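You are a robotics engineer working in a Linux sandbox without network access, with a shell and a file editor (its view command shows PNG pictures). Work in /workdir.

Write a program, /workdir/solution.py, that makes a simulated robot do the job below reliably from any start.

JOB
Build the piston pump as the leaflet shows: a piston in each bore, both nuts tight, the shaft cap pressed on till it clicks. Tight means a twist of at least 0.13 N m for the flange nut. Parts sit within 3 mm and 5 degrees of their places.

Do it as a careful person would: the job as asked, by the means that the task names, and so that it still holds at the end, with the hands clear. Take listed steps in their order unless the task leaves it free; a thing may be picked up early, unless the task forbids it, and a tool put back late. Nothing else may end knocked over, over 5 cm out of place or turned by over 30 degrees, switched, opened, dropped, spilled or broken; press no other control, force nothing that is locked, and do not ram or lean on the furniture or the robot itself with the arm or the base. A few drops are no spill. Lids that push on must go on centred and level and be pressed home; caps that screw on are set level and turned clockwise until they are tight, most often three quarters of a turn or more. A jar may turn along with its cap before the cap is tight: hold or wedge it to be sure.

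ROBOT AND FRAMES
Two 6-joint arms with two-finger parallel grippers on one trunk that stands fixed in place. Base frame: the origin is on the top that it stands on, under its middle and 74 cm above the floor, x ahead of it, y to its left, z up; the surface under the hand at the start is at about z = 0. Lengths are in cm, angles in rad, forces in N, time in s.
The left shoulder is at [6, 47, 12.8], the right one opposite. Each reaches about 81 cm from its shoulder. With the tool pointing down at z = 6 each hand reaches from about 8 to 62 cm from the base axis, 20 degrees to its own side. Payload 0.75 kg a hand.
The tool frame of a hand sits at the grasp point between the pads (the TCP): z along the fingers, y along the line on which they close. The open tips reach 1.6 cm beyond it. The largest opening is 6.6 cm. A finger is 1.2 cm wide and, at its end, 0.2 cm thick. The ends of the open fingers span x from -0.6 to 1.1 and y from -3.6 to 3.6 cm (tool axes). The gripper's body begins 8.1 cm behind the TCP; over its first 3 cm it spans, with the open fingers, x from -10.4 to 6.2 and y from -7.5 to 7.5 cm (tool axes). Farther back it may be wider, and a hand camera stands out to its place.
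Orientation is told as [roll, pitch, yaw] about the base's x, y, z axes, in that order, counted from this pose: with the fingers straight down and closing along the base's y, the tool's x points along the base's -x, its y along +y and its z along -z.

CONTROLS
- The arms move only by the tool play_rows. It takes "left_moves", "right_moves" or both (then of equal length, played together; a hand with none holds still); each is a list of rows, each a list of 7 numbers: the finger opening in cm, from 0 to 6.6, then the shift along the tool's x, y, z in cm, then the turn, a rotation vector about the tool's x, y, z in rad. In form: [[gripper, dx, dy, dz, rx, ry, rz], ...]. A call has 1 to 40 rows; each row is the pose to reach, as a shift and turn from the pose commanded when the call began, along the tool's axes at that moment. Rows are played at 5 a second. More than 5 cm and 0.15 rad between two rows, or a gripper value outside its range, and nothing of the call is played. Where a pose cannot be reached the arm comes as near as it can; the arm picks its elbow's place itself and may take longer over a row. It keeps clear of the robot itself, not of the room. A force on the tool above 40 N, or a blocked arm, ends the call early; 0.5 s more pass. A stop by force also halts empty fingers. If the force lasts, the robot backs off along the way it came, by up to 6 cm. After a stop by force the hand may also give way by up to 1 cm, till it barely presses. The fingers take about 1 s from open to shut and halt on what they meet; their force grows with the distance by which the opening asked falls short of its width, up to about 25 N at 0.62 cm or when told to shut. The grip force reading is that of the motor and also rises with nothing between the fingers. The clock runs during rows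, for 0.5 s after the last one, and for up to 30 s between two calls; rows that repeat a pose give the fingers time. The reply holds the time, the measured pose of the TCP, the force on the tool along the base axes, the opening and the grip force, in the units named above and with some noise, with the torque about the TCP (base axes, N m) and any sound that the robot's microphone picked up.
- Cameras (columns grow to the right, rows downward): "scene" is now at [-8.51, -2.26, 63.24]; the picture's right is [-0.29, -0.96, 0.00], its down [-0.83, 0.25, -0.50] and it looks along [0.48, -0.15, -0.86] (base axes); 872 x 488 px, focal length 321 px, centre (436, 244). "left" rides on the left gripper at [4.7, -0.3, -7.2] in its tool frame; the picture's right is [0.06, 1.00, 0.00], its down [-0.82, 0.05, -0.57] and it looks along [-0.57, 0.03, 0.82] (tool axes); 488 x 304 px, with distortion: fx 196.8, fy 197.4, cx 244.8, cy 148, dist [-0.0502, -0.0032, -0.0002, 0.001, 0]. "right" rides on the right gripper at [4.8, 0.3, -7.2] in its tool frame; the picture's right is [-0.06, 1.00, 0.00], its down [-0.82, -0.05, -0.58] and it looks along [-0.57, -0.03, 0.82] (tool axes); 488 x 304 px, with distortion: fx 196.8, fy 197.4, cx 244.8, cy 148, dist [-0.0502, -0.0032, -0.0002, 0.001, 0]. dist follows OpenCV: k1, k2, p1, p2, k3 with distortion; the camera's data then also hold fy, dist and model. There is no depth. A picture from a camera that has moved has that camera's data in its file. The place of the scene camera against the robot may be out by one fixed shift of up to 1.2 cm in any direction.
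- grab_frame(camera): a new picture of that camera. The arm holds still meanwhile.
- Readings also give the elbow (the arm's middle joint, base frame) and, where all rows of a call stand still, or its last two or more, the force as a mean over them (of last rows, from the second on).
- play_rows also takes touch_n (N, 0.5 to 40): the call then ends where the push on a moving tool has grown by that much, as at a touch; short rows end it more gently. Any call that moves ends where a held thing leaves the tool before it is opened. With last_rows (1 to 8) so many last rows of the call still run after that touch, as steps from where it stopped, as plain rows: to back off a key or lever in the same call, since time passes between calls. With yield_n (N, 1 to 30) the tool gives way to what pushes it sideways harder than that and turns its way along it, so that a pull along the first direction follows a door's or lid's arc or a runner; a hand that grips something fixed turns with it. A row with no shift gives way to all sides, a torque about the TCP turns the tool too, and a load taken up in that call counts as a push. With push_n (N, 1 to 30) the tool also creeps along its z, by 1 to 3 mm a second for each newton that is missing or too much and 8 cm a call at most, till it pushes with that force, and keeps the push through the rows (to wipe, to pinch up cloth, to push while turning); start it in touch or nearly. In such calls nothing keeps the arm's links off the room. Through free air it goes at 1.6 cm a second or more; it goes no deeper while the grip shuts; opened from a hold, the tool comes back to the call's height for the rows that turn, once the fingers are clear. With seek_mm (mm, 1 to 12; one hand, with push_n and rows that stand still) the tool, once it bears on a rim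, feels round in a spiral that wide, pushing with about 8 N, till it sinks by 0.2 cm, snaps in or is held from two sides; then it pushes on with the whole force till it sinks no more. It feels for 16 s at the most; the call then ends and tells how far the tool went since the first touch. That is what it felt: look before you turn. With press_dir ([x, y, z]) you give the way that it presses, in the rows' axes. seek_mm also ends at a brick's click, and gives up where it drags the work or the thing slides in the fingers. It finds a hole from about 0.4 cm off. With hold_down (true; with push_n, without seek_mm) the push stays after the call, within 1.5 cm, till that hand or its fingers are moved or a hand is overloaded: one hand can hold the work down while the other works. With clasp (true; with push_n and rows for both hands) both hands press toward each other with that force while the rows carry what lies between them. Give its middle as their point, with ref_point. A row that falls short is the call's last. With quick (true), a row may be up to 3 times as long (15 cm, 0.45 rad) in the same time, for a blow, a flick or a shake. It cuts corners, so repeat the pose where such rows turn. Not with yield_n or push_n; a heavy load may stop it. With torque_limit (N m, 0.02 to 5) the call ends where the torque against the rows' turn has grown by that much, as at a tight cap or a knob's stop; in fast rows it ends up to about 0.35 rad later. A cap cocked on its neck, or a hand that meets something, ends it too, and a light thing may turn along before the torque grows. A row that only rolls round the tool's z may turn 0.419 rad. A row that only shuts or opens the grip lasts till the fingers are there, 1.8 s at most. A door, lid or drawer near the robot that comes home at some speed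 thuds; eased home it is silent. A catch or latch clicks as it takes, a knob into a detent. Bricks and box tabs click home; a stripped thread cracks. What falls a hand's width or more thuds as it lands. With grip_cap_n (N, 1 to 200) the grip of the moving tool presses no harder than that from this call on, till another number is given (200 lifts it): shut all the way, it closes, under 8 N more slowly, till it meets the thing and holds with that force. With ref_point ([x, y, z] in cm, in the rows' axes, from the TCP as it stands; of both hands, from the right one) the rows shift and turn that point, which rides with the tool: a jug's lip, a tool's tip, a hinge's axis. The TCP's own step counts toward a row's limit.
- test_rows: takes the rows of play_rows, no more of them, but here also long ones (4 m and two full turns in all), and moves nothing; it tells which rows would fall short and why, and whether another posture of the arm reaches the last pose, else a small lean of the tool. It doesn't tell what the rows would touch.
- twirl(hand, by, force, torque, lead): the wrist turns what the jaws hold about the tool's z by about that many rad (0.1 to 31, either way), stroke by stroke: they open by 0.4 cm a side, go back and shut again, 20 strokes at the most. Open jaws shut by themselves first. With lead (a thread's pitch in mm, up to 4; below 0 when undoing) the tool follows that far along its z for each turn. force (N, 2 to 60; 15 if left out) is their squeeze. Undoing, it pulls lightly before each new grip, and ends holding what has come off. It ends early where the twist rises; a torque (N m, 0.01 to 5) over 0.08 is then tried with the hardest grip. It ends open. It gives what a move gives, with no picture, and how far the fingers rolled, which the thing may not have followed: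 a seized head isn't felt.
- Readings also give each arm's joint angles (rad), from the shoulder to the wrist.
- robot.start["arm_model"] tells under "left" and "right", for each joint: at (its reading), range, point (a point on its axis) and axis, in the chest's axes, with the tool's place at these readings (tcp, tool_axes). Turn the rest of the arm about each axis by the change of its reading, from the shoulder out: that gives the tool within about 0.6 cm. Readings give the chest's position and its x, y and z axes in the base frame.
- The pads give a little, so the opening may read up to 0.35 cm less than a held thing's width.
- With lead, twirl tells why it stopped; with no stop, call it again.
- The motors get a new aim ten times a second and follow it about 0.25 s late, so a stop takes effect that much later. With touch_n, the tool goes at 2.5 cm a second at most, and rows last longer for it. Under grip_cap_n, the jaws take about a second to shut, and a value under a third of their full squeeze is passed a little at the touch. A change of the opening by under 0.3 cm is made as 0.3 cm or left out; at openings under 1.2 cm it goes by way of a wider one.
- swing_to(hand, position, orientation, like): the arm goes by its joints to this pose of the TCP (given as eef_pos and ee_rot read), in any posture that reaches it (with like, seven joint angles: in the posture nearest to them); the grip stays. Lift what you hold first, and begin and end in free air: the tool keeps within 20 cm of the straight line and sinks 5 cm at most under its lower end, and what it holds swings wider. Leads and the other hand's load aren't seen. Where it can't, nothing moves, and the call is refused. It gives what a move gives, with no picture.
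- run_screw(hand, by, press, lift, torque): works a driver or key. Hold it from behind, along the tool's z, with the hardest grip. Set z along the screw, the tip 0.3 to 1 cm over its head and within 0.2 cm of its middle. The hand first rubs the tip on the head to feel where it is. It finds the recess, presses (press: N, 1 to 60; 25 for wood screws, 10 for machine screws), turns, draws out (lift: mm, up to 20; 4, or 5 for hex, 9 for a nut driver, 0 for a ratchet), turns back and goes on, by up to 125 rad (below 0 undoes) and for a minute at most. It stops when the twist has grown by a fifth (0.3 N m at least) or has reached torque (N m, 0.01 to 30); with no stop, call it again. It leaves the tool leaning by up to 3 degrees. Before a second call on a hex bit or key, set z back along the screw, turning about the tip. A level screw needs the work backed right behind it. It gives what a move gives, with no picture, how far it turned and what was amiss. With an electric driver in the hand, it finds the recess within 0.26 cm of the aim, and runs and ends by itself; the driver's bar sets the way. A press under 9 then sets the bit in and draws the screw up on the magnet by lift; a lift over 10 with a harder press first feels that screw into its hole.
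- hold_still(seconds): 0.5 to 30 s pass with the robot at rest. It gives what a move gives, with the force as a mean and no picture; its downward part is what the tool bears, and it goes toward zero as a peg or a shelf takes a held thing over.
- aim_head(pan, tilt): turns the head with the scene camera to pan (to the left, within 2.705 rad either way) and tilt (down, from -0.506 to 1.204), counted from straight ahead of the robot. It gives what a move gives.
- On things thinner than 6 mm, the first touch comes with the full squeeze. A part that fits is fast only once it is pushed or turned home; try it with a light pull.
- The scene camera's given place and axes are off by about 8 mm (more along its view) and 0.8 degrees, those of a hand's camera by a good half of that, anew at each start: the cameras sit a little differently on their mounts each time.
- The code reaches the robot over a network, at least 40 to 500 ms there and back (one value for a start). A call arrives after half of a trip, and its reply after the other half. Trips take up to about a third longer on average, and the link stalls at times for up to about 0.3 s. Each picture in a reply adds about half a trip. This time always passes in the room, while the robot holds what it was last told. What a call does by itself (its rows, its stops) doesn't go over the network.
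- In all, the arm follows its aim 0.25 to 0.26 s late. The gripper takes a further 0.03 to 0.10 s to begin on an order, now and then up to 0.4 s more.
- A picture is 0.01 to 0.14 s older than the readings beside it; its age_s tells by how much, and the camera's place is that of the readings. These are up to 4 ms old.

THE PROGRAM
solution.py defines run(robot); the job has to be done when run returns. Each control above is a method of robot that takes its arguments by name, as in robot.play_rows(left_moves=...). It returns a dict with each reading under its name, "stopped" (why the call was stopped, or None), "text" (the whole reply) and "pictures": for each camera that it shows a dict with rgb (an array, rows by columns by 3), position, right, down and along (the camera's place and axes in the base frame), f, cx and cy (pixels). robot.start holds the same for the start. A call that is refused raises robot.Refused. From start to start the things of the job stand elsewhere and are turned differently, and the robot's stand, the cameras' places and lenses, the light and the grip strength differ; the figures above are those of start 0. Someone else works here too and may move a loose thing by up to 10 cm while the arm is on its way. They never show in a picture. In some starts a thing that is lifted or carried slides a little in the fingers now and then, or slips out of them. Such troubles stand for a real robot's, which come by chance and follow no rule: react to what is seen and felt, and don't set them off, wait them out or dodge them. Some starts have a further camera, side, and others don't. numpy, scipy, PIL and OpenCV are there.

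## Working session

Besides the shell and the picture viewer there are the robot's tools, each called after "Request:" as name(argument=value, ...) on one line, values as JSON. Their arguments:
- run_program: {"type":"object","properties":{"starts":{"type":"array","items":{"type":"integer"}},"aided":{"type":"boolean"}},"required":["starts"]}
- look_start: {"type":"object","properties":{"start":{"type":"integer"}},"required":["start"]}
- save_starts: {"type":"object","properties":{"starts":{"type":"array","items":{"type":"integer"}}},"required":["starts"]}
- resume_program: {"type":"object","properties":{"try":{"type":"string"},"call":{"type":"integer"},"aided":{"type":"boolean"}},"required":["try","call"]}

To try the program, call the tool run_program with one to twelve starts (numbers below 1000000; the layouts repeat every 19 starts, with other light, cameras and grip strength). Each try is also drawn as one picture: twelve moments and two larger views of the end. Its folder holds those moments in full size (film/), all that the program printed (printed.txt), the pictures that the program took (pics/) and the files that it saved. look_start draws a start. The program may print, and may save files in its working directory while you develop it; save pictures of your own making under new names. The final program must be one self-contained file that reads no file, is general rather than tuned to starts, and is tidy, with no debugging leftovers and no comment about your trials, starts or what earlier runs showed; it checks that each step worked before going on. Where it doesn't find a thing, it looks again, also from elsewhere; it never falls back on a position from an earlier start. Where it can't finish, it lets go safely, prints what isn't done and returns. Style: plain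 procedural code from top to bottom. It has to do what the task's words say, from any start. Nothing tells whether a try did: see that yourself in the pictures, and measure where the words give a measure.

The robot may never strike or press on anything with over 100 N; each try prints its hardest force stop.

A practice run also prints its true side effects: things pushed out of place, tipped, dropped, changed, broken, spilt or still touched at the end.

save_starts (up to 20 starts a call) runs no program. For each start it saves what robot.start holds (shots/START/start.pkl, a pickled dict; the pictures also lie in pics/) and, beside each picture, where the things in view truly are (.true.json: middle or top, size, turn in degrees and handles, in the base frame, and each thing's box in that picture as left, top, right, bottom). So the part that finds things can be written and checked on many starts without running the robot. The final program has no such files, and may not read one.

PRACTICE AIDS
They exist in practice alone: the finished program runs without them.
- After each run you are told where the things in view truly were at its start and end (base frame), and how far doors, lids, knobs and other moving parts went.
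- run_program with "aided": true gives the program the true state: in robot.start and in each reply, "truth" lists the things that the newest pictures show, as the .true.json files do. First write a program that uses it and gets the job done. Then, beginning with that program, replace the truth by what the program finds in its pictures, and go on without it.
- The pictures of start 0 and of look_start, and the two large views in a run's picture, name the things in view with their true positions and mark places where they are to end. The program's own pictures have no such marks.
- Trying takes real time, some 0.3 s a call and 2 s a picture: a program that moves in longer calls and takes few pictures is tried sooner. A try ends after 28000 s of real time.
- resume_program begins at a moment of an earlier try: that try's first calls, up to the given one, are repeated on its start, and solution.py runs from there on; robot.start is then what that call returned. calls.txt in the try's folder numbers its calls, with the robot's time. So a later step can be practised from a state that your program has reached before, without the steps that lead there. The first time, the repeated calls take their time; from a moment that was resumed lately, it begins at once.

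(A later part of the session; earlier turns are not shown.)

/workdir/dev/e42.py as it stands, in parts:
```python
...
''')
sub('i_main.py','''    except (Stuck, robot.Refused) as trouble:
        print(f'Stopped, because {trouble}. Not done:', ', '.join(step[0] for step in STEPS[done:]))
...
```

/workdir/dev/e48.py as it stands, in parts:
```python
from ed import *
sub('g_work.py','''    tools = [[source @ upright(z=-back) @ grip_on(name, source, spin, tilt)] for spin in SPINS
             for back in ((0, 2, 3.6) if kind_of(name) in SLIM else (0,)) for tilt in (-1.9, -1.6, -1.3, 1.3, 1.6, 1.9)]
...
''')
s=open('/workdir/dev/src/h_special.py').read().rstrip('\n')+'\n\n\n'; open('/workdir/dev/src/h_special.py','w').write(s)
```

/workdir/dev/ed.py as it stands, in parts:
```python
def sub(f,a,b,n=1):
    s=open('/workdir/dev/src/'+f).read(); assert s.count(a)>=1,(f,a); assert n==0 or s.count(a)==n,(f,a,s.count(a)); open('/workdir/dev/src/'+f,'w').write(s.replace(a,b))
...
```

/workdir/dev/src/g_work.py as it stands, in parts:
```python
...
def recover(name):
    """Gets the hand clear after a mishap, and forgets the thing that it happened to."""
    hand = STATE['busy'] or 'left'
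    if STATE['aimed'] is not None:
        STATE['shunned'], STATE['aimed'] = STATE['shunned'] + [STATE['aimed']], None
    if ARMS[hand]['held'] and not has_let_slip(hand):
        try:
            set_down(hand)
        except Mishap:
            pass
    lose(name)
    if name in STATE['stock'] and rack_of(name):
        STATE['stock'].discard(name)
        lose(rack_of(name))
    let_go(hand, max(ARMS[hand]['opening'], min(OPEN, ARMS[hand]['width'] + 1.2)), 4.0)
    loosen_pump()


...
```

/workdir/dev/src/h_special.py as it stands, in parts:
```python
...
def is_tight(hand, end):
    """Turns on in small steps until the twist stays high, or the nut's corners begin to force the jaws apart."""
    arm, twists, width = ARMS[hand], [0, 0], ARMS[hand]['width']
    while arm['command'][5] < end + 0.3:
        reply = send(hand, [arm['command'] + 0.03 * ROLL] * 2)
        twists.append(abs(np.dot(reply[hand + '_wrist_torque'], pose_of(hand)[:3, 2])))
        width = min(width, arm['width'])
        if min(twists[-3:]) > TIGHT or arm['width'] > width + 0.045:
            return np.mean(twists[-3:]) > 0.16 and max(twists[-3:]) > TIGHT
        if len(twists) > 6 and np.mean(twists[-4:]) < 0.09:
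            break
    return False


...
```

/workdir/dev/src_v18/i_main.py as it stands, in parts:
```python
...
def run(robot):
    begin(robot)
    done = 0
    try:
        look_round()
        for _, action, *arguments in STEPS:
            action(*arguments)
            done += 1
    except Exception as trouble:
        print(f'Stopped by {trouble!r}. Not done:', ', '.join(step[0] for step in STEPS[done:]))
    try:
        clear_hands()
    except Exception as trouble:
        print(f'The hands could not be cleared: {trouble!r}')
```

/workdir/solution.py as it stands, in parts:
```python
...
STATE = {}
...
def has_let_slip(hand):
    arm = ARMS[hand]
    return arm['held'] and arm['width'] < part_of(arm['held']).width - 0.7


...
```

```bash
cd /workdir/dev; cat src/c_vision.py src/d_find.py
```

```text
# ---------------------------------------------------------------- fitting edge models to pictures

BORDER = np.array([26, 16])
RANDOM = np.random.default_rng(0)


def has_toppled(name):
    return not BODIES[name]['parent'] and is_lying(BODIES[name]['pose'])


def shape_of(name):
    if kind_of(name) in SLIM and has_toppled(name):
        return SLIM[kind_of(name)]
    if kind_of(name) in SHAPES:
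        return SHAPES[kind_of(name)]
    return fingers(ARMS[BODIES[name]['parent']]['width']) if name.endswith('fingers') else []


def solids_of(names, origin):
    """The faces of these bodies' solids, in the frame whose pose is given."""
    found = [np.zeros((0, FACES, 4))]
    for name in names:
        faces = np.array(pieces_of(shape_of(name), 'solid')).reshape(-1, FACES, 4)
        pose = inv(origin) @ pose_of(name)
        normals = faces[..., :3] @ pose[:3, :3].T
        found.append(np.dstack([normals, faces[..., 3] + normals @ pose[:3, 3]]))
    return np.concatenate(found)


def hidden(points, eye, solids, skip, grow):
    """Which points the solids hide from the eye. Each line of sight starts a little way off its point."""
    sight = eye - points
    start = points + skip * sight / norm(sight, axis=1, keepdims=True)
    normals = solids[..., :3].reshape(-1, 3).T.astype(np.float32)
    outside = start.astype(np.float32) @ normals - (solids[..., 3].ravel() + grow).astype(np.float32)
    rate = sight.astype(np.float32) @ normals
    crossing = (-outside / np.where(np.abs(rate) < 1e-6, 1e-6, rate)).reshape(len(points), -1, FACES)
    entering = (rate <= -1e-6).reshape(crossing.shape)
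    return (np.where(entering, crossing, 0).max(2, initial=0) < np.where(entering, 1, crossing).min(2, initial=1)).any(1)


def edges_of(name, eye):
    """A body's edges as points with tangents, its outlines as seen from the eye included (all in its own frame)."""
    shape, lying = shape_of(name), has_toppled(name)
    edges = pieces_of(shape, 'edge')
    for x, y, radius, bottom, top in pieces_of(shape, 'wall'):
        facing = np.arctan2(eye[1] - y, eye[0] - x)
        spread = np.arccos(radius / max(radius, np.hypot(eye[0] - x, eye[1] - y)))
        for angle in (facing + spread, facing - spread) if spread > 0.3 and (lying or top - bottom > 0.8) else ():
            foot = np.add((x, y), polar(radius, angle))
            edges += pieces_of(line((*foot, bottom), (*foot, top), 0.12 if lying else 0.4), 'edge')
    return np.vstack(edges)


def children(name):
    return [other for other, body in BODIES.items() if body['parent'] == name]


def project(view, points):
    return points[..., :2] / np.maximum(points[..., 2:], 1.0) * view['focal'] + view['centre']


def sample(image, pixels, how=cv2.INTER_LINEAR):
    if not pixels.size:
        return np.zeros(pixels.shape[:2] + image.shape[2:])
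    return cv2.remap(image, pixels.astype(np.float32), None, how, borderMode=cv2.BORDER_CONSTANT)


def visible_edges(view, name):
    """The edges of a body, and for a rack those of its parts, that the picture should show; and their share of all."""
    origin = pose_of(name)
    camera = inv(origin) @ pose_of(view['camera'])
    group = [name] + (children(name) if name in RACKS else [])
    edges = []
    for member in group:
        pose = inv(origin) @ pose_of(member)
        edges.append(carried(pose, edges_of(member, (inv(pose) @ camera)[:3, 3])))
    edges = np.vstack(edges)
    if not name.endswith('fingers'):
        edges = edges[~hidden(edges[:, :3], camera[:3, 3], solids_of(group, origin), 0.08, -0.01)]
    total = len(edges)
    points = moved(inv(camera), edges[:, :3])
    edges = edges[(points[:, 2] > 2) & (sample(view['valid'], project(view, points)[None])[0] > 0.99)]
    others = solids_of([other for other in BODIES if other not in group], origin)
    if len(edges):
        edges = edges[~hidden(edges[:, :3], camera[:3, 3], others, 0.35, 0.1)]
    return edges, len(edges) / max(total, 1)


def linearised(view, edges, pose):
    """The edges' pixels and unit normals, and how the pixels move with the body's pose."""
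    points = moved(pose, edges[:, :3])
    scale = view['focal'][:, None] / points[:, 2, None, None]
    by_point = scale * np.concatenate([np.tile(np.eye(2), (len(points), 1, 1)), -points[:, :2, None] / points[:, 2:, None]], 2)
    by_shift = by_point @ pose[:3, :3]
    along = (by_shift @ edges[:, 3:, None])[..., 0]
    normals = np.c_[-along[:, 1], along[:, 0]] / (norm(along, axis=1, keepdims=True) + 1e-9)
    return project(view, points), normals, np.concatenate([by_shift, np.cross(edges[:, None, :3], by_shift)], 2)


def doubled(normals):
    return np.stack([normals[..., 0] ** 2 - normals[..., 1] ** 2, 2 * normals[..., 0] * normals[..., 1]], -1)


def edge_field(view, blur):
    if blur not in view['fields']:
        view['fields'][blur] = cv2.GaussianBlur(view['fields'][0], (0, 0), blur)
    return view['fields'][blur]


def likely_poses(view, edges, pose, cov):
    """Samples poses from the prior and narrows them down to those whose edges fall on edges of the picture."""
    edges = edges[::1 + len(edges) // 220]
    _, normals, motion = linearised(view, edges, pose)
    stiffness = np.einsum('nki,nkj->ij', motion, motion) / len(edges)
    reach = np.sqrt(np.trace(stiffness @ cov))
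    if reach < 0.8:
        return [pose]
    prior, weights = inv(cov), doubled(normals)
    trials = RANDOM.standard_normal((int(np.clip(reach * 150, 300, 2000)), 6)) @ np.linalg.cholesky(cov).T * 1.3
    blurs = [blur for blur in (4, 2.5, 1.5, 0.8) if blur < max(0.9, reach / 2.5)] + [0.8]
    for blur in blurs:
        points = edges[:, :3] + trials[:, None, :3] + np.cross(trials[:, None, 3:], edges[:, :3])
        scores = (sample(edge_field(view, blur), project(view, moved(pose, points))) * weights).mean((1, 2))
        scores -= 0.0008 * np.einsum('ki,ij,kj->k', trials, prior, trials)
        best = []
        for trial in trials[np.argsort(-scores)[:200]]:
            gaps = np.array(best).reshape(-1, 6) - trial
            if len(best) < 16 and np.all(np.einsum('ki,ij,kj->k', gaps, stiffness, gaps) > (0.6 + blur / 2) ** 2):
                best.append(trial)
        step = np.linalg.cholesky(inv(3 * prior + 4 * stiffness / blur ** 2))
        trials = np.vstack([best, np.repeat(best, 30, 0) + RANDOM.standard_normal((len(best) * 30, 6)) @ step.T])
    return [pose] + [pose @ frame(trial[:3], trial[3:]) for trial in best[:4]]


def nearest_edges(view, pixels, normals, window):
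    """How far along its normal each point finds an edge of the picture, and how clear that edge is."""
    steps = np.arange(-window - 1, window + 1.01, 0.5)
    strip = sample(view['image'], pixels[:, None] + normals[:, None] * steps[:, None], cv2.INTER_CUBIC)
    slope, steps = norm(strip[:, 2:] - strip[:, :-2], axis=2), steps[2:-2]
    before, middle, after = slope[:, :-2], slope[:, 1:-1], slope[:, 2:]
    merit = (middle >= before) * (middle > after) * np.sqrt(middle) * np.exp(-0.75 * (steps / window) ** 2)
    pick = np.arange(len(pixels)), merit.argmax(1)
    bend = np.minimum(before[pick] - 2 * middle[pick] + after[pick], -1e-6)
    offsets = steps[pick[1]] + np.clip(0.25 * (before[pick] - after[pick]) / bend, -0.25, 0.25)
    agreement = (sample(view['fields'][0], (pixels + normals * offsets[:, None])[None])[0] * doubled(normals)).sum(1)
    return offsets, (merit[pick] > 0) * np.clip(1.6 * agreement - 0.1, 0, 1)


def refined(view, edges, pose, prior_pose, cov):
    """Pulls a pose onto the picture's edges. Gives its merit, the share of edges found, the pose and its covariance."""
    prior = inv(cov)
    worth = min(1, 50 / len(edges)) / 0.3 ** 2
    for window in (3, 2.5, 2, 2, 1.5):
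        pixels, normals, motion = linearised(view, edges, pose)
        offsets, clarity = nearest_edges(view, pixels, normals, window)
        slopes = np.einsum('nk,nki->ni', normals, motion)
        away, step = twist(inv(prior_pose) @ pose), np.zeros(6)
        for _ in range(3):
            weights = worth * clarity / (1 + ((offsets - slopes @ step) / (0.35 * window)) ** 2)
            known = prior + slopes.T @ (slopes * weights[:, None])
            step = np.linalg.solve(known, slopes.T @ (weights * offsets) - prior @ away)
        pose = pose @ frame(step[:3], step[3:])
    support = np.mean(clarity * np.exp(-((offsets - slopes @ step) / 0.9) ** 2))
    return support - 0.002 * (away + step) @ prior @ (away + step), support, pose, inv(known)


def best_fit(view, name, search=None):
    """Fits one body. The search for it spans the filter's doubt, or at most the given one."""
    edges, share = visible_edges(view, name)
    if len(edges) < 12:
        return {'merit': 0.0, 'support': 0.0, 'share': 0.0}
    pose, _, cov = relative(name, view['camera'])
    span = cov if search is None else inv(inv(cov) + np.diag(np.array(search) ** -2.0))
    fits = [refined(view, edges, guess, pose, cov) for guess in likely_poses(view, edges, pose, span)]
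    return dict(zip(('merit', 'support', 'pose', 'cov'), max(fits, key=lambda found: found[0])), share=share, count=len(edges))


def fit(view, name, least=0.45, search=None):
    """Fits one body and, if enough of its edges are there, takes the result into the filter."""
    found = best_fit(view, name, search)
    if found['merit'] >= least:
        take_in(name, view['camera'], found['pose'], found['cov'])
    return found['merit'] >= least


def evidence(view):
    """How far a picture bears out the whole scene: edges that are there count for it, and missing ones against it."""
    total = 0
    for name, body in BODIES.items():
        known = kind_of(name) in SHAPES and name != 'leaflet' and body['parent'] not in RACKS
        edges = visible_edges(view, name)[0] if known else []
        if len(edges):
            pixels, normals, _ = linearised(view, edges, inv(pose_of(view['camera'])) @ pose_of(name))
            offsets, clarity = nearest_edges(view, pixels, normals, 1.5)
            total += np.sum(clarity * np.exp(-(offsets / 0.9) ** 2) - 0.3)
    return total


def evidence_with(view, name, found):
    """The evidence with a body at a fitted pose. A body gains nothing here by borrowing the edges of another."""
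    body = BODIES[name]
    pose, body['pose'] = body['pose'], inv(pose_of(body['parent'])) @ pose_of(view['camera']) @ found['pose']
    total, body['pose'] = evidence(view), pose
    return total


def track(view, name, *shifts):
    """Fits a body that may have shifted in one of these ways. It has, if that explains the picture clearly better."""
    found, cov = best_fit(view, name), STATE['cov']
    kept = cov
    for shift in shifts:
        STATE['cov'] = cov.copy()
        loosen(name, shift)
        shifted = best_fit(view, name)
        if shifted['merit'] > max(found['merit'] + 0.07, 0.45):
            margin = 0.08 * found['count'] * (found['merit'] >= 0.4)
            if evidence_with(view, name, shifted) > evidence_with(view, name, found) + margin:
                found, kept = shifted, STATE['cov']
    STATE['cov'] = kept
    if found['merit'] >= 0.4:
        take_in(name, view['camera'], found['pose'], found['cov'])
    return found['merit'] >= 0.4


def view_of(hand, picture):
    """Undistorts a hand camera's picture and works out its edge directions."""
    axes = Rotation.from_matrix(np.transpose([picture['right'], picture['down'], picture['along']])).as_rotvec()
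    ARMS[hand]['q'] = joints_for(hand, frame(picture['position'] - ARMS[hand]['camera shift'], axes) @ inv(MOUNTS[hand]))
    lens = np.array([[picture['f'], 0, picture['cx']], [0, picture.get('fy', picture['f']), picture['cy']], [0, 0, 1]])
    pinhole = lens.copy()
    pinhole[:2, 2] += BORDER
    rgb = np.asarray(picture['rgb'], np.float32)
    size = tuple((rgb.shape[1::-1] + 2 * BORDER).tolist())
    source = cv2.initUndistortRectifyMap(lens, np.array(picture.get('dist', np.zeros(5))), None, pinhole, size, cv2.CV_32FC2)[0]
    valid = cv2.erode(sample(np.ones(rgb.shape[:2], np.float32), source), np.ones((7, 7)))
    image = cv2.GaussianBlur(cv2.remap(rgb, source, None, cv2.INTER_CUBIC, borderMode=cv2.BORDER_REPLICATE), (0, 0), 0.55)
    evened = 255 * (np.maximum(cv2.GaussianBlur(image, (0, 0), 0.5) + 12, 0) / 255) ** 0.7
    across, down = cv2.Sobel(evened, -1, 1, 0) / 8, cv2.Sobel(evened, -1, 0, 1) / 8
    field = np.dstack([(across ** 2 - down ** 2).sum(2), (2 * across * down).sum(2)])
    field *= (valid / ((across ** 2 + down ** 2).sum(2) + 6.0 ** 2))[..., None]
    return {'hand': hand, 'camera': hand + ' camera', 'q': ARMS[hand]['q'], 'image': image, 'valid': valid,
            'fields': {0: field}, 'focal': np.diag(pinhole)[:2], 'centre': pinhole[:2, 2]}


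def look(hand):
    return view_of(hand, STATE['robot'].grab_frame(camera=hand)['pictures'][hand])


# ---------------------------------------------------------------- finding things

ON_TABLE = (5, 5, 0.02, 0.001, 0.001, 0.3)
IN_RACK = (0.05, 0.05, 0.02, 0.005, 0.005, 0.05)
SEATED = (0.06, 0.06, 0.03, 0.015, 0.015, 0.2)
GUIDED = (0.06, 0.06, 0.25, 0.012, 0.012, 0.2)
PERCHED = (0.08, 0.08, 0.15, 0.07, 0.07, 0.2)
WEDGED = (0.1, 0.1, 0.1, 0.25, 0.25, 0.01)
NUDGED = np.array([0.5, 0.5, 0.02, 0.003, 0.003, 0.08])
PAINTED = {'base': ('blue', 22, 12), 'plate rack': ('green', 25, 8), 'piston rack': ('green', 17, 8.4),
           'shaft rack': ('green', 16, 9)}
HUES = {'green': (80, 185), 'blue': (195, 240)}
LANDMARKS = (*PAINTED, 'barrel', 'housing')


def camera_of(view):
    return true_tool(view['hand'], view['q']) @ BODIES[view['camera']]['pose']


def on_plane(view, pixels, height):
    camera = pose_of(view['camera'])
    rays = np.c_[(pixels - view['centre']) / view['focal'], np.ones(len(pixels))] @ camera[:3, :3].T
    return camera[:3, 3] + rays * (height - camera[2, 3]) / np.minimum(rays[:, 2:], -0.01)


def in_work_area(points, margin=0):
    reach = np.min([norm(points[..., :2] - arm['shoulder'][:2], axis=-1) for arm in ARMS.values()], 0)
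    return (reach < 76 + margin) & (np.abs(points[..., 1]) < 62)


def painted(view, colour):
    hue, saturation, value = cv2.split(cv2.cvtColor(np.maximum(view['image'], 0), cv2.COLOR_RGB2HSV))
    mask = (hue > HUES[colour][0]) & (hue < HUES[colour][1]) & (saturation > 0.2) & (value > 35) & (view['valid'] > 0)
    return mask.astype(np.uint8)


def ends_painted(view, name, pose):
    """From -1 to 1: whether a rack's paint reaches to its ends and no farther. By their edges alone, the sockets of a
    rack that is turned round and shifted can fit nearly as well."""
    colour, length, width = PAINTED[name]
    mask, across = painted(view, colour).astype(np.float32), np.linspace(-0.4, 0.4, 7) * width
    inside, outside = (moved(pose, grid(np.array([-1, 1]) * (length / 2 + beyond), across, (z,)))
                       for beyond, z in ((-0.6, 1.2), (0.8, 0)))
    return sample(mask, project(view, inside)[None]).mean() - sample(mask, project(view, outside)[None]).mean()


def patches(view, colour):
    """Patches of a paint as rectangles on the table: middle, direction, length and width."""
    mask = cv2.morphologyEx(painted(view, colour), cv2.MORPH_CLOSE, np.ones((3, 3)))
    found = []
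    for contour in cv2.findContours(mask, cv2.RETR_EXTERNAL, cv2.CHAIN_APPROX_NONE)[0]:
        points = on_plane(view, contour[:, 0], 1.2)
        if cv2.contourArea(contour) > 150 and in_work_area(points).all():
            middle, sides, angle = cv2.minAreaRect(points[:, :2].astype(np.float32))
            if 4 < min(sides) < 18 and 8 < max(sides) < 31:
                found.append((np.array(middle), np.radians(angle + 90 * (sides[1] > sides[0])), max(sides), min(sides)))
    return found


def drop_body(name):
    for child in children(name):
        drop_body(child)
    STATE['spare'].append(BODIES.pop(name)['slot'])


def lose(name):
    """Forgets a thing that is not where it was, but not where to begin looking for it."""
    STATE['leads'] = [lead for lead in STATE['leads'] if lead[1] != name]
    if name in BODIES:
        STATE['last_seen'].update(dict.fromkeys([name, *children(name)], pose_of(name)[:3, 3]))
        drop_body(name)


def enter(name, pose):
    """Enters a thing that stands on the table, a rack together with its parts."""
    place_body(name, None, pose, ON_TABLE)
    for part, position in RACKS.get(name, {}).items():
        if part in STATE['stock']:
            place_body(part, name, frame(position), IN_RACK)


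def choose(view, guesses):
    """Tries (name, pose) guesses on a picture and keeps the best, if it is good and clearly the best at its place.
    Guesses that are nearly good enough become leads for a closer look."""
    results = []
    for name, pose in guesses:
        enter(name, pose)
        found = best_fit(view, name, (0.6, 0.6, 0.6, 0.03, 0.03, 0.05))
        drop_body(name)
        if found['merit'] > 0.38 and found['share'] > 0.6:
            bonus = 0.2 * ends_painted(view, name, found['pose']) if name in RACKS else 0
            results.append((found['merit'] + bonus, name, pose, found))
    results.sort(key=lambda result: -result[0])
    for rank, name, pose, found in results[:1]:
        rivals = [other[0] for other in results if name in RACKS and norm(twist(inv(found['pose']) @ other[3]['pose'])) > 1.5]
        if found['merit'] > 0.5 and rank > max(rivals, default=0) + 0.08:
            enter(name, pose)
            take_in(name, view['camera'], found['pose'], found['cov'])
    STATE['leads'] += [(rank, name, pose[:3, 3]) for rank, name, pose, _ in results if name not in BODIES]


def seen_at(view, points, spots):
    """A body's points in the camera's frame, for each (x, y, z, yaw) spot in the room at which it may stand."""
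    flat = np.exp(1j * spots[:, 3:]) * (points[:, 0] + 1j * points[:, 1])
    return moved(inv(camera_of(view)), np.dstack([flat.real, flat.imag, points[:, 2] + 0 * flat.real]) + spots[:, None, :3])


def agreement(view, edges, spots, blur):
    """How well the picture bears out these edges at each spot."""
    scores = [[]]
    for first in range(0, len(spots), 4000):
        points, ahead = (seen_at(view, edges[:, :3] + step * edges[:, 3:], spots[first:first + 4000]) for step in (0, 0.1))
        pixels = project(view, points)
        along = project(view, ahead) - pixels
        weights = -doubled(along / (norm(along, axis=2, keepdims=True) + 1e-9))
        scores.append(((sample(edge_field(view, blur), pixels) * weights).sum(2) * (points[..., 2] > 2)).mean(1))
    return np.concatenate(scores)


def circles_of(edges):
    """The edges that stay the same as a part turns about its axis."""
    return edges[(np.abs((edges[:, :2] * edges[:, 3:5]).sum(1)) < 1e-6) & (edges[:, 5] == 0)]


def round_guesses(view, name, height=0.0):
    """Where on the table a round part may stand, judged by the circles on top of it."""
    rows, columns = np.mgrid[8:view['image'].shape[0] - 8:1.5, 8:view['image'].shape[1] - 8:1.5]
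    edges = np.vstack(pieces_of(shape_of_kind(name), 'edge'))
    top = edges[:, 2].max()
    circles = circles_of(edges[edges[:, 2] > 0.75 * top])
    points = on_plane(view, np.c_[columns.ravel(), rows.ravel()], height + top)
    points = points[in_work_area(points) & (norm(points - pose_of(view['camera'])[:3, 3], axis=1) < 70)]
    spots = np.c_[points[:, :2], np.full(len(points), height), np.zeros(len(points))]
    circles = circles[::1 + len(circles) // 60]
    scores = agreement(view, circles, spots, 0.8)
    guesses = []
    while len(guesses) < 6 and scores.max(initial=0) > 0.2:
        spot = spots[scores.argmax()]
        scores[norm(spots - spot, axis=1) < 1.5] = 0
        turned = spot + np.outer(np.arange(0, TURN / part_of(name).symmetry, 0.06), (0, 0, 0, 1))
        guesses.append(upright(*turned[agreement(view, edges[edges[:, 2] > 0], turned, 0.8).argmax()]))
    return guesses


def shape_of_kind(name):
    return SHAPES[kind_of(name)]


def places_of(names):
    return [pose_of(name)[:3, 3] for name in names if name in BODIES]


def is_near(point, places, distance):
    return any(norm(place[:2] - point[:2]) < distance for place in places)


def is_taken(point, name):
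    """Whether something other than this thing stands at a place on the table."""
    return clearance(np.array([[*point[:2], 0.5]]), obstacles([name, 'leaflet'])[1:]) < 1


def survey(view):
    """Fits the things that are known and looks for the others."""
    loose = [name for name in LANDMARKS if name in BODIES and BODIES[name]['parent'] is None]
    shares = {name: visible_edges(view, name)[1] for name in loose}
    for name in sorted(loose, key=lambda known: (known not in PAINTED, -shares[known])):
        plain = shares[name] > 0.75 and norm(relative(name, view['camera'])[0][:3, 3]) < 55
        if shares[name] > 0.4 and not fit(view, name, 0.42) and plain and name != 'base' and not track(view, name, NUDGED):
            lose(name)
    for colour in HUES:
        for middle, direction, length, width in patches(view, colour):
            names = [name for name, paint in PAINTED.items() if paint[0] == colour]
            missing = [name for name in names if name not in BODIES and not is_near(middle, places_of(names), 8)]
            # From above, the retainer on its rack looks like the barrel.
            if missing and 'barrel' in STATE['stock'] and is_near(middle, places_of(['barrel']), 5):
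                drop_body('barrel')
            choose(view, [(name, upright(*middle, 0, direction + flip) @ upright(shift))
                          for name in missing for flip in (0, np.pi) for shift in (-2, 0, 2)
                          if -1.5 < length - PAINTED[name][1] < 3 and -1.2 < width - PAINTED[name][2] < 4])
            STATE['leads'] += [(0.3, name, np.array([*middle, 0])) for name in missing]
    for name in ('barrel', 'housing'):
        if name in loose and name in BODIES and name in STATE['stock'] and is_taken(pose_of(name)[:3, 3], name):
            drop_body(name)
        if name not in BODIES:
            choose(view, [(name, pose) for pose in round_guesses(view, name) if not is_taken(pose[:3, 3], name)])


def print_map(view):
    """Positive where the picture shows printed paper, negative on bare floor and on colours."""
    _, saturation, value = cv2.split(cv2.cvtColor(np.maximum(view['image'], 0), cv2.COLOR_RGB2HSV))
    busy = cv2.blur((norm(view['fields'][0], axis=2) > 0.55).astype(np.float32), (13, 13))
    grey = np.clip((0.32 - cv2.GaussianBlur(saturation, (0, 0), 1.5)) / 0.06, 0, 1)
    rating = grey * np.clip(busy * 5 - 0.2, -0.2, 1) - (1 - grey)
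    return cv2.GaussianBlur((rating * (value > 50) * view['valid']).astype(np.float32), (0, 0), 3)


def find_leaflet(views):
    """Finds the leaflet's stand, so that the arms can keep clear of it. It stands behind the pump's base."""
    base = pose_of('base')
    spots = np.mgrid[-45:46:2.5, 10:61:2.5, 0:1, -0.8:0.81:0.1].reshape(4, -1).T
    spots = np.c_[moved(base, spots[:, :3]), spots[:, 3] + yaw_of(base)]
    face = np.array([(x, 15.3 * up, 26.4 * up) for x in np.linspace(-19, 19, 6) for up in (0.08, 0.36, 0.64, 0.92)])
    edges = np.vstack(pieces_of(SHAPES['leaflet'], 'edge'))
    maps = [print_map(view) for view in views]
    for blur, keep, scatter in ((0, 100, 2.0), (4, 60, 1.2), (2.5, 20, 0.6), (1.5, 10, 0.3), (0.8, 1, 0)):
        scores = 0
        for view, printed in zip(views, maps):
            points = seen_at(view, face, spots)
            scores += (sample(printed, project(view, points)) * (points[..., 2] > 2)).mean(1)
            scores += 1.5 * agreement(view, edges, spots, blur) if blur else 0
        spots = np.repeat(spots[np.argsort(-scores)[:keep]], 2000 // keep, 0)
        spots += RANDOM.standard_normal(spots.shape) * (1, 1, 0, 0.04) * scatter
    if scores.max() > 0.4:
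        place_body('leaflet', 'base', inv(base) @ upright(*spots[0]), np.full(6, 1e-4))
    return scores.max() > 0.4


def face_base(views):
    """The base's outline is the same either way round. Its yellow ports tell its front."""
    ports = np.array([(x, y, 2.4) for x in (-2.1, 2.1) for y in (-4.9, -4.5, -4.1)])
    front = 0
    for view in views:
        for side in (1, -1):
            points = moved(inv(camera_of(view)) @ pose_of('base'), ports * (1, side, 1))
            red, green, blue = sample(view['image'], project(view, points)[None])[0].T
            front += side * np.sum(np.maximum(2 * green - red - blue - 25, 0) * (red > green) * (points[:, 2] > 2))
    if front < 0:
        slot, signs = BODIES['base']['slot'], np.array([-1, -1, 1, -1, -1, 1])
        BODIES['base']['pose'] = BODIES['base']['pose'] @ upright(yaw=np.pi)
        STATE['cov'][slot, :] *= signs[:, None]
        STATE['cov'][:, slot] *= signs
```

```bash
cd /workdir/dev; sed -n '400,410p' /workdir/runs/084_start140/calls.txt | cut -c1-300; cat /tmp/tq.py; df -h /workdir | tail -1; du -sh /workdir/runs
```

```text
400 743.5 s play_rows
401 743.6 s grab_frame
402 748.8 s play_rows
403 753.2 s play_rows
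404 753.3 s grab_frame
405 756.0 s play_rows
406 756.2 s grab_frame
407 758.5 s play_rows
408 759.9 s play_rows
409 761.8 s play_rows
410 761.9 s grab_frame
import pickle,sys,numpy as np,re,glob
from scipy.spatial.transform import Rotation as R
np.set_printoptions(precision=2,suppress=True,linewidth=200)
def show(run):
    L=pickle.load(open('/workdir/runs/%s/log.pkl'%run,'rb')); out=None
    for i,(n,kw,r) in enumerate(L):
        if not isinstance(r,dict) or n!='play_rows':
            if out: print(run,*out); out=None
            continue
        h='left' if 'left_moves' in kw else 'right'
        z=R.from_euler('xyz',r[h+'_ee_rot']).apply([0,0,-1])
        if r['stopped'] and 'torque' in r['stopped']: out=[i,'lean %.2f'%np.arccos(-z[2])]
        if out and kw[h+'_moves'][0][0]==0: out.append('%.0f/%.0f'%(100*np.dot(r[h+'_wrist_torque'],z),100*r[h+'_width']-160))
for f in sorted(sum((glob.glob('/workdir/runs/%s*/log.pkl'%p) for p in sys.argv[1:]),[])): show(f.split('/')[-2])
/dev/vda        252G  7.7G   74G  10% /
6.1G	/workdir/runs
```

```bash
cd /workdir/dev; cat > e49.py <<'E'
from ed import *
sub('h_special.py','''            return np.mean(twists[-3:]) > 0.16 and''','''            print(f'The nut stops at {np.mean(twists[-3:]):.2f} N m.')
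            return np.mean(twists[-3:]) > 0.16 and''')
sub('g_work.py','''    hand = STATE['busy'] or 'left'
    if STATE['aimed']''','''    hand = STATE['busy'] or 'left'
    print(f'The {name}', 'has slipped out.' if has_let_slip(hand) else 'has to be found again.')
    if STATE['aimed']''')
sub('i_main.py','''            done += 1
''','''            done += 1
        print('The pump is built.')
''')
E
PYTHONPATH=. python3 e49.py; python3 und.py; cp -r src src_v19; cat src/*.py > ../solution.py; cd ..; python3 -c "
import solution; print(solution.run)"; python3 -m pyflakes solution.py 2>&1 | head; wc solution.py; grep -n "open(\|pickle\|imwrite\|truth" solution.py
```

```text
unused ['fit_pistons', 'run']
long []
<function run at 0x7f17e574c9a0>
python3.13: No module named pyflakes
  2353  14288 111110 solution.py
```

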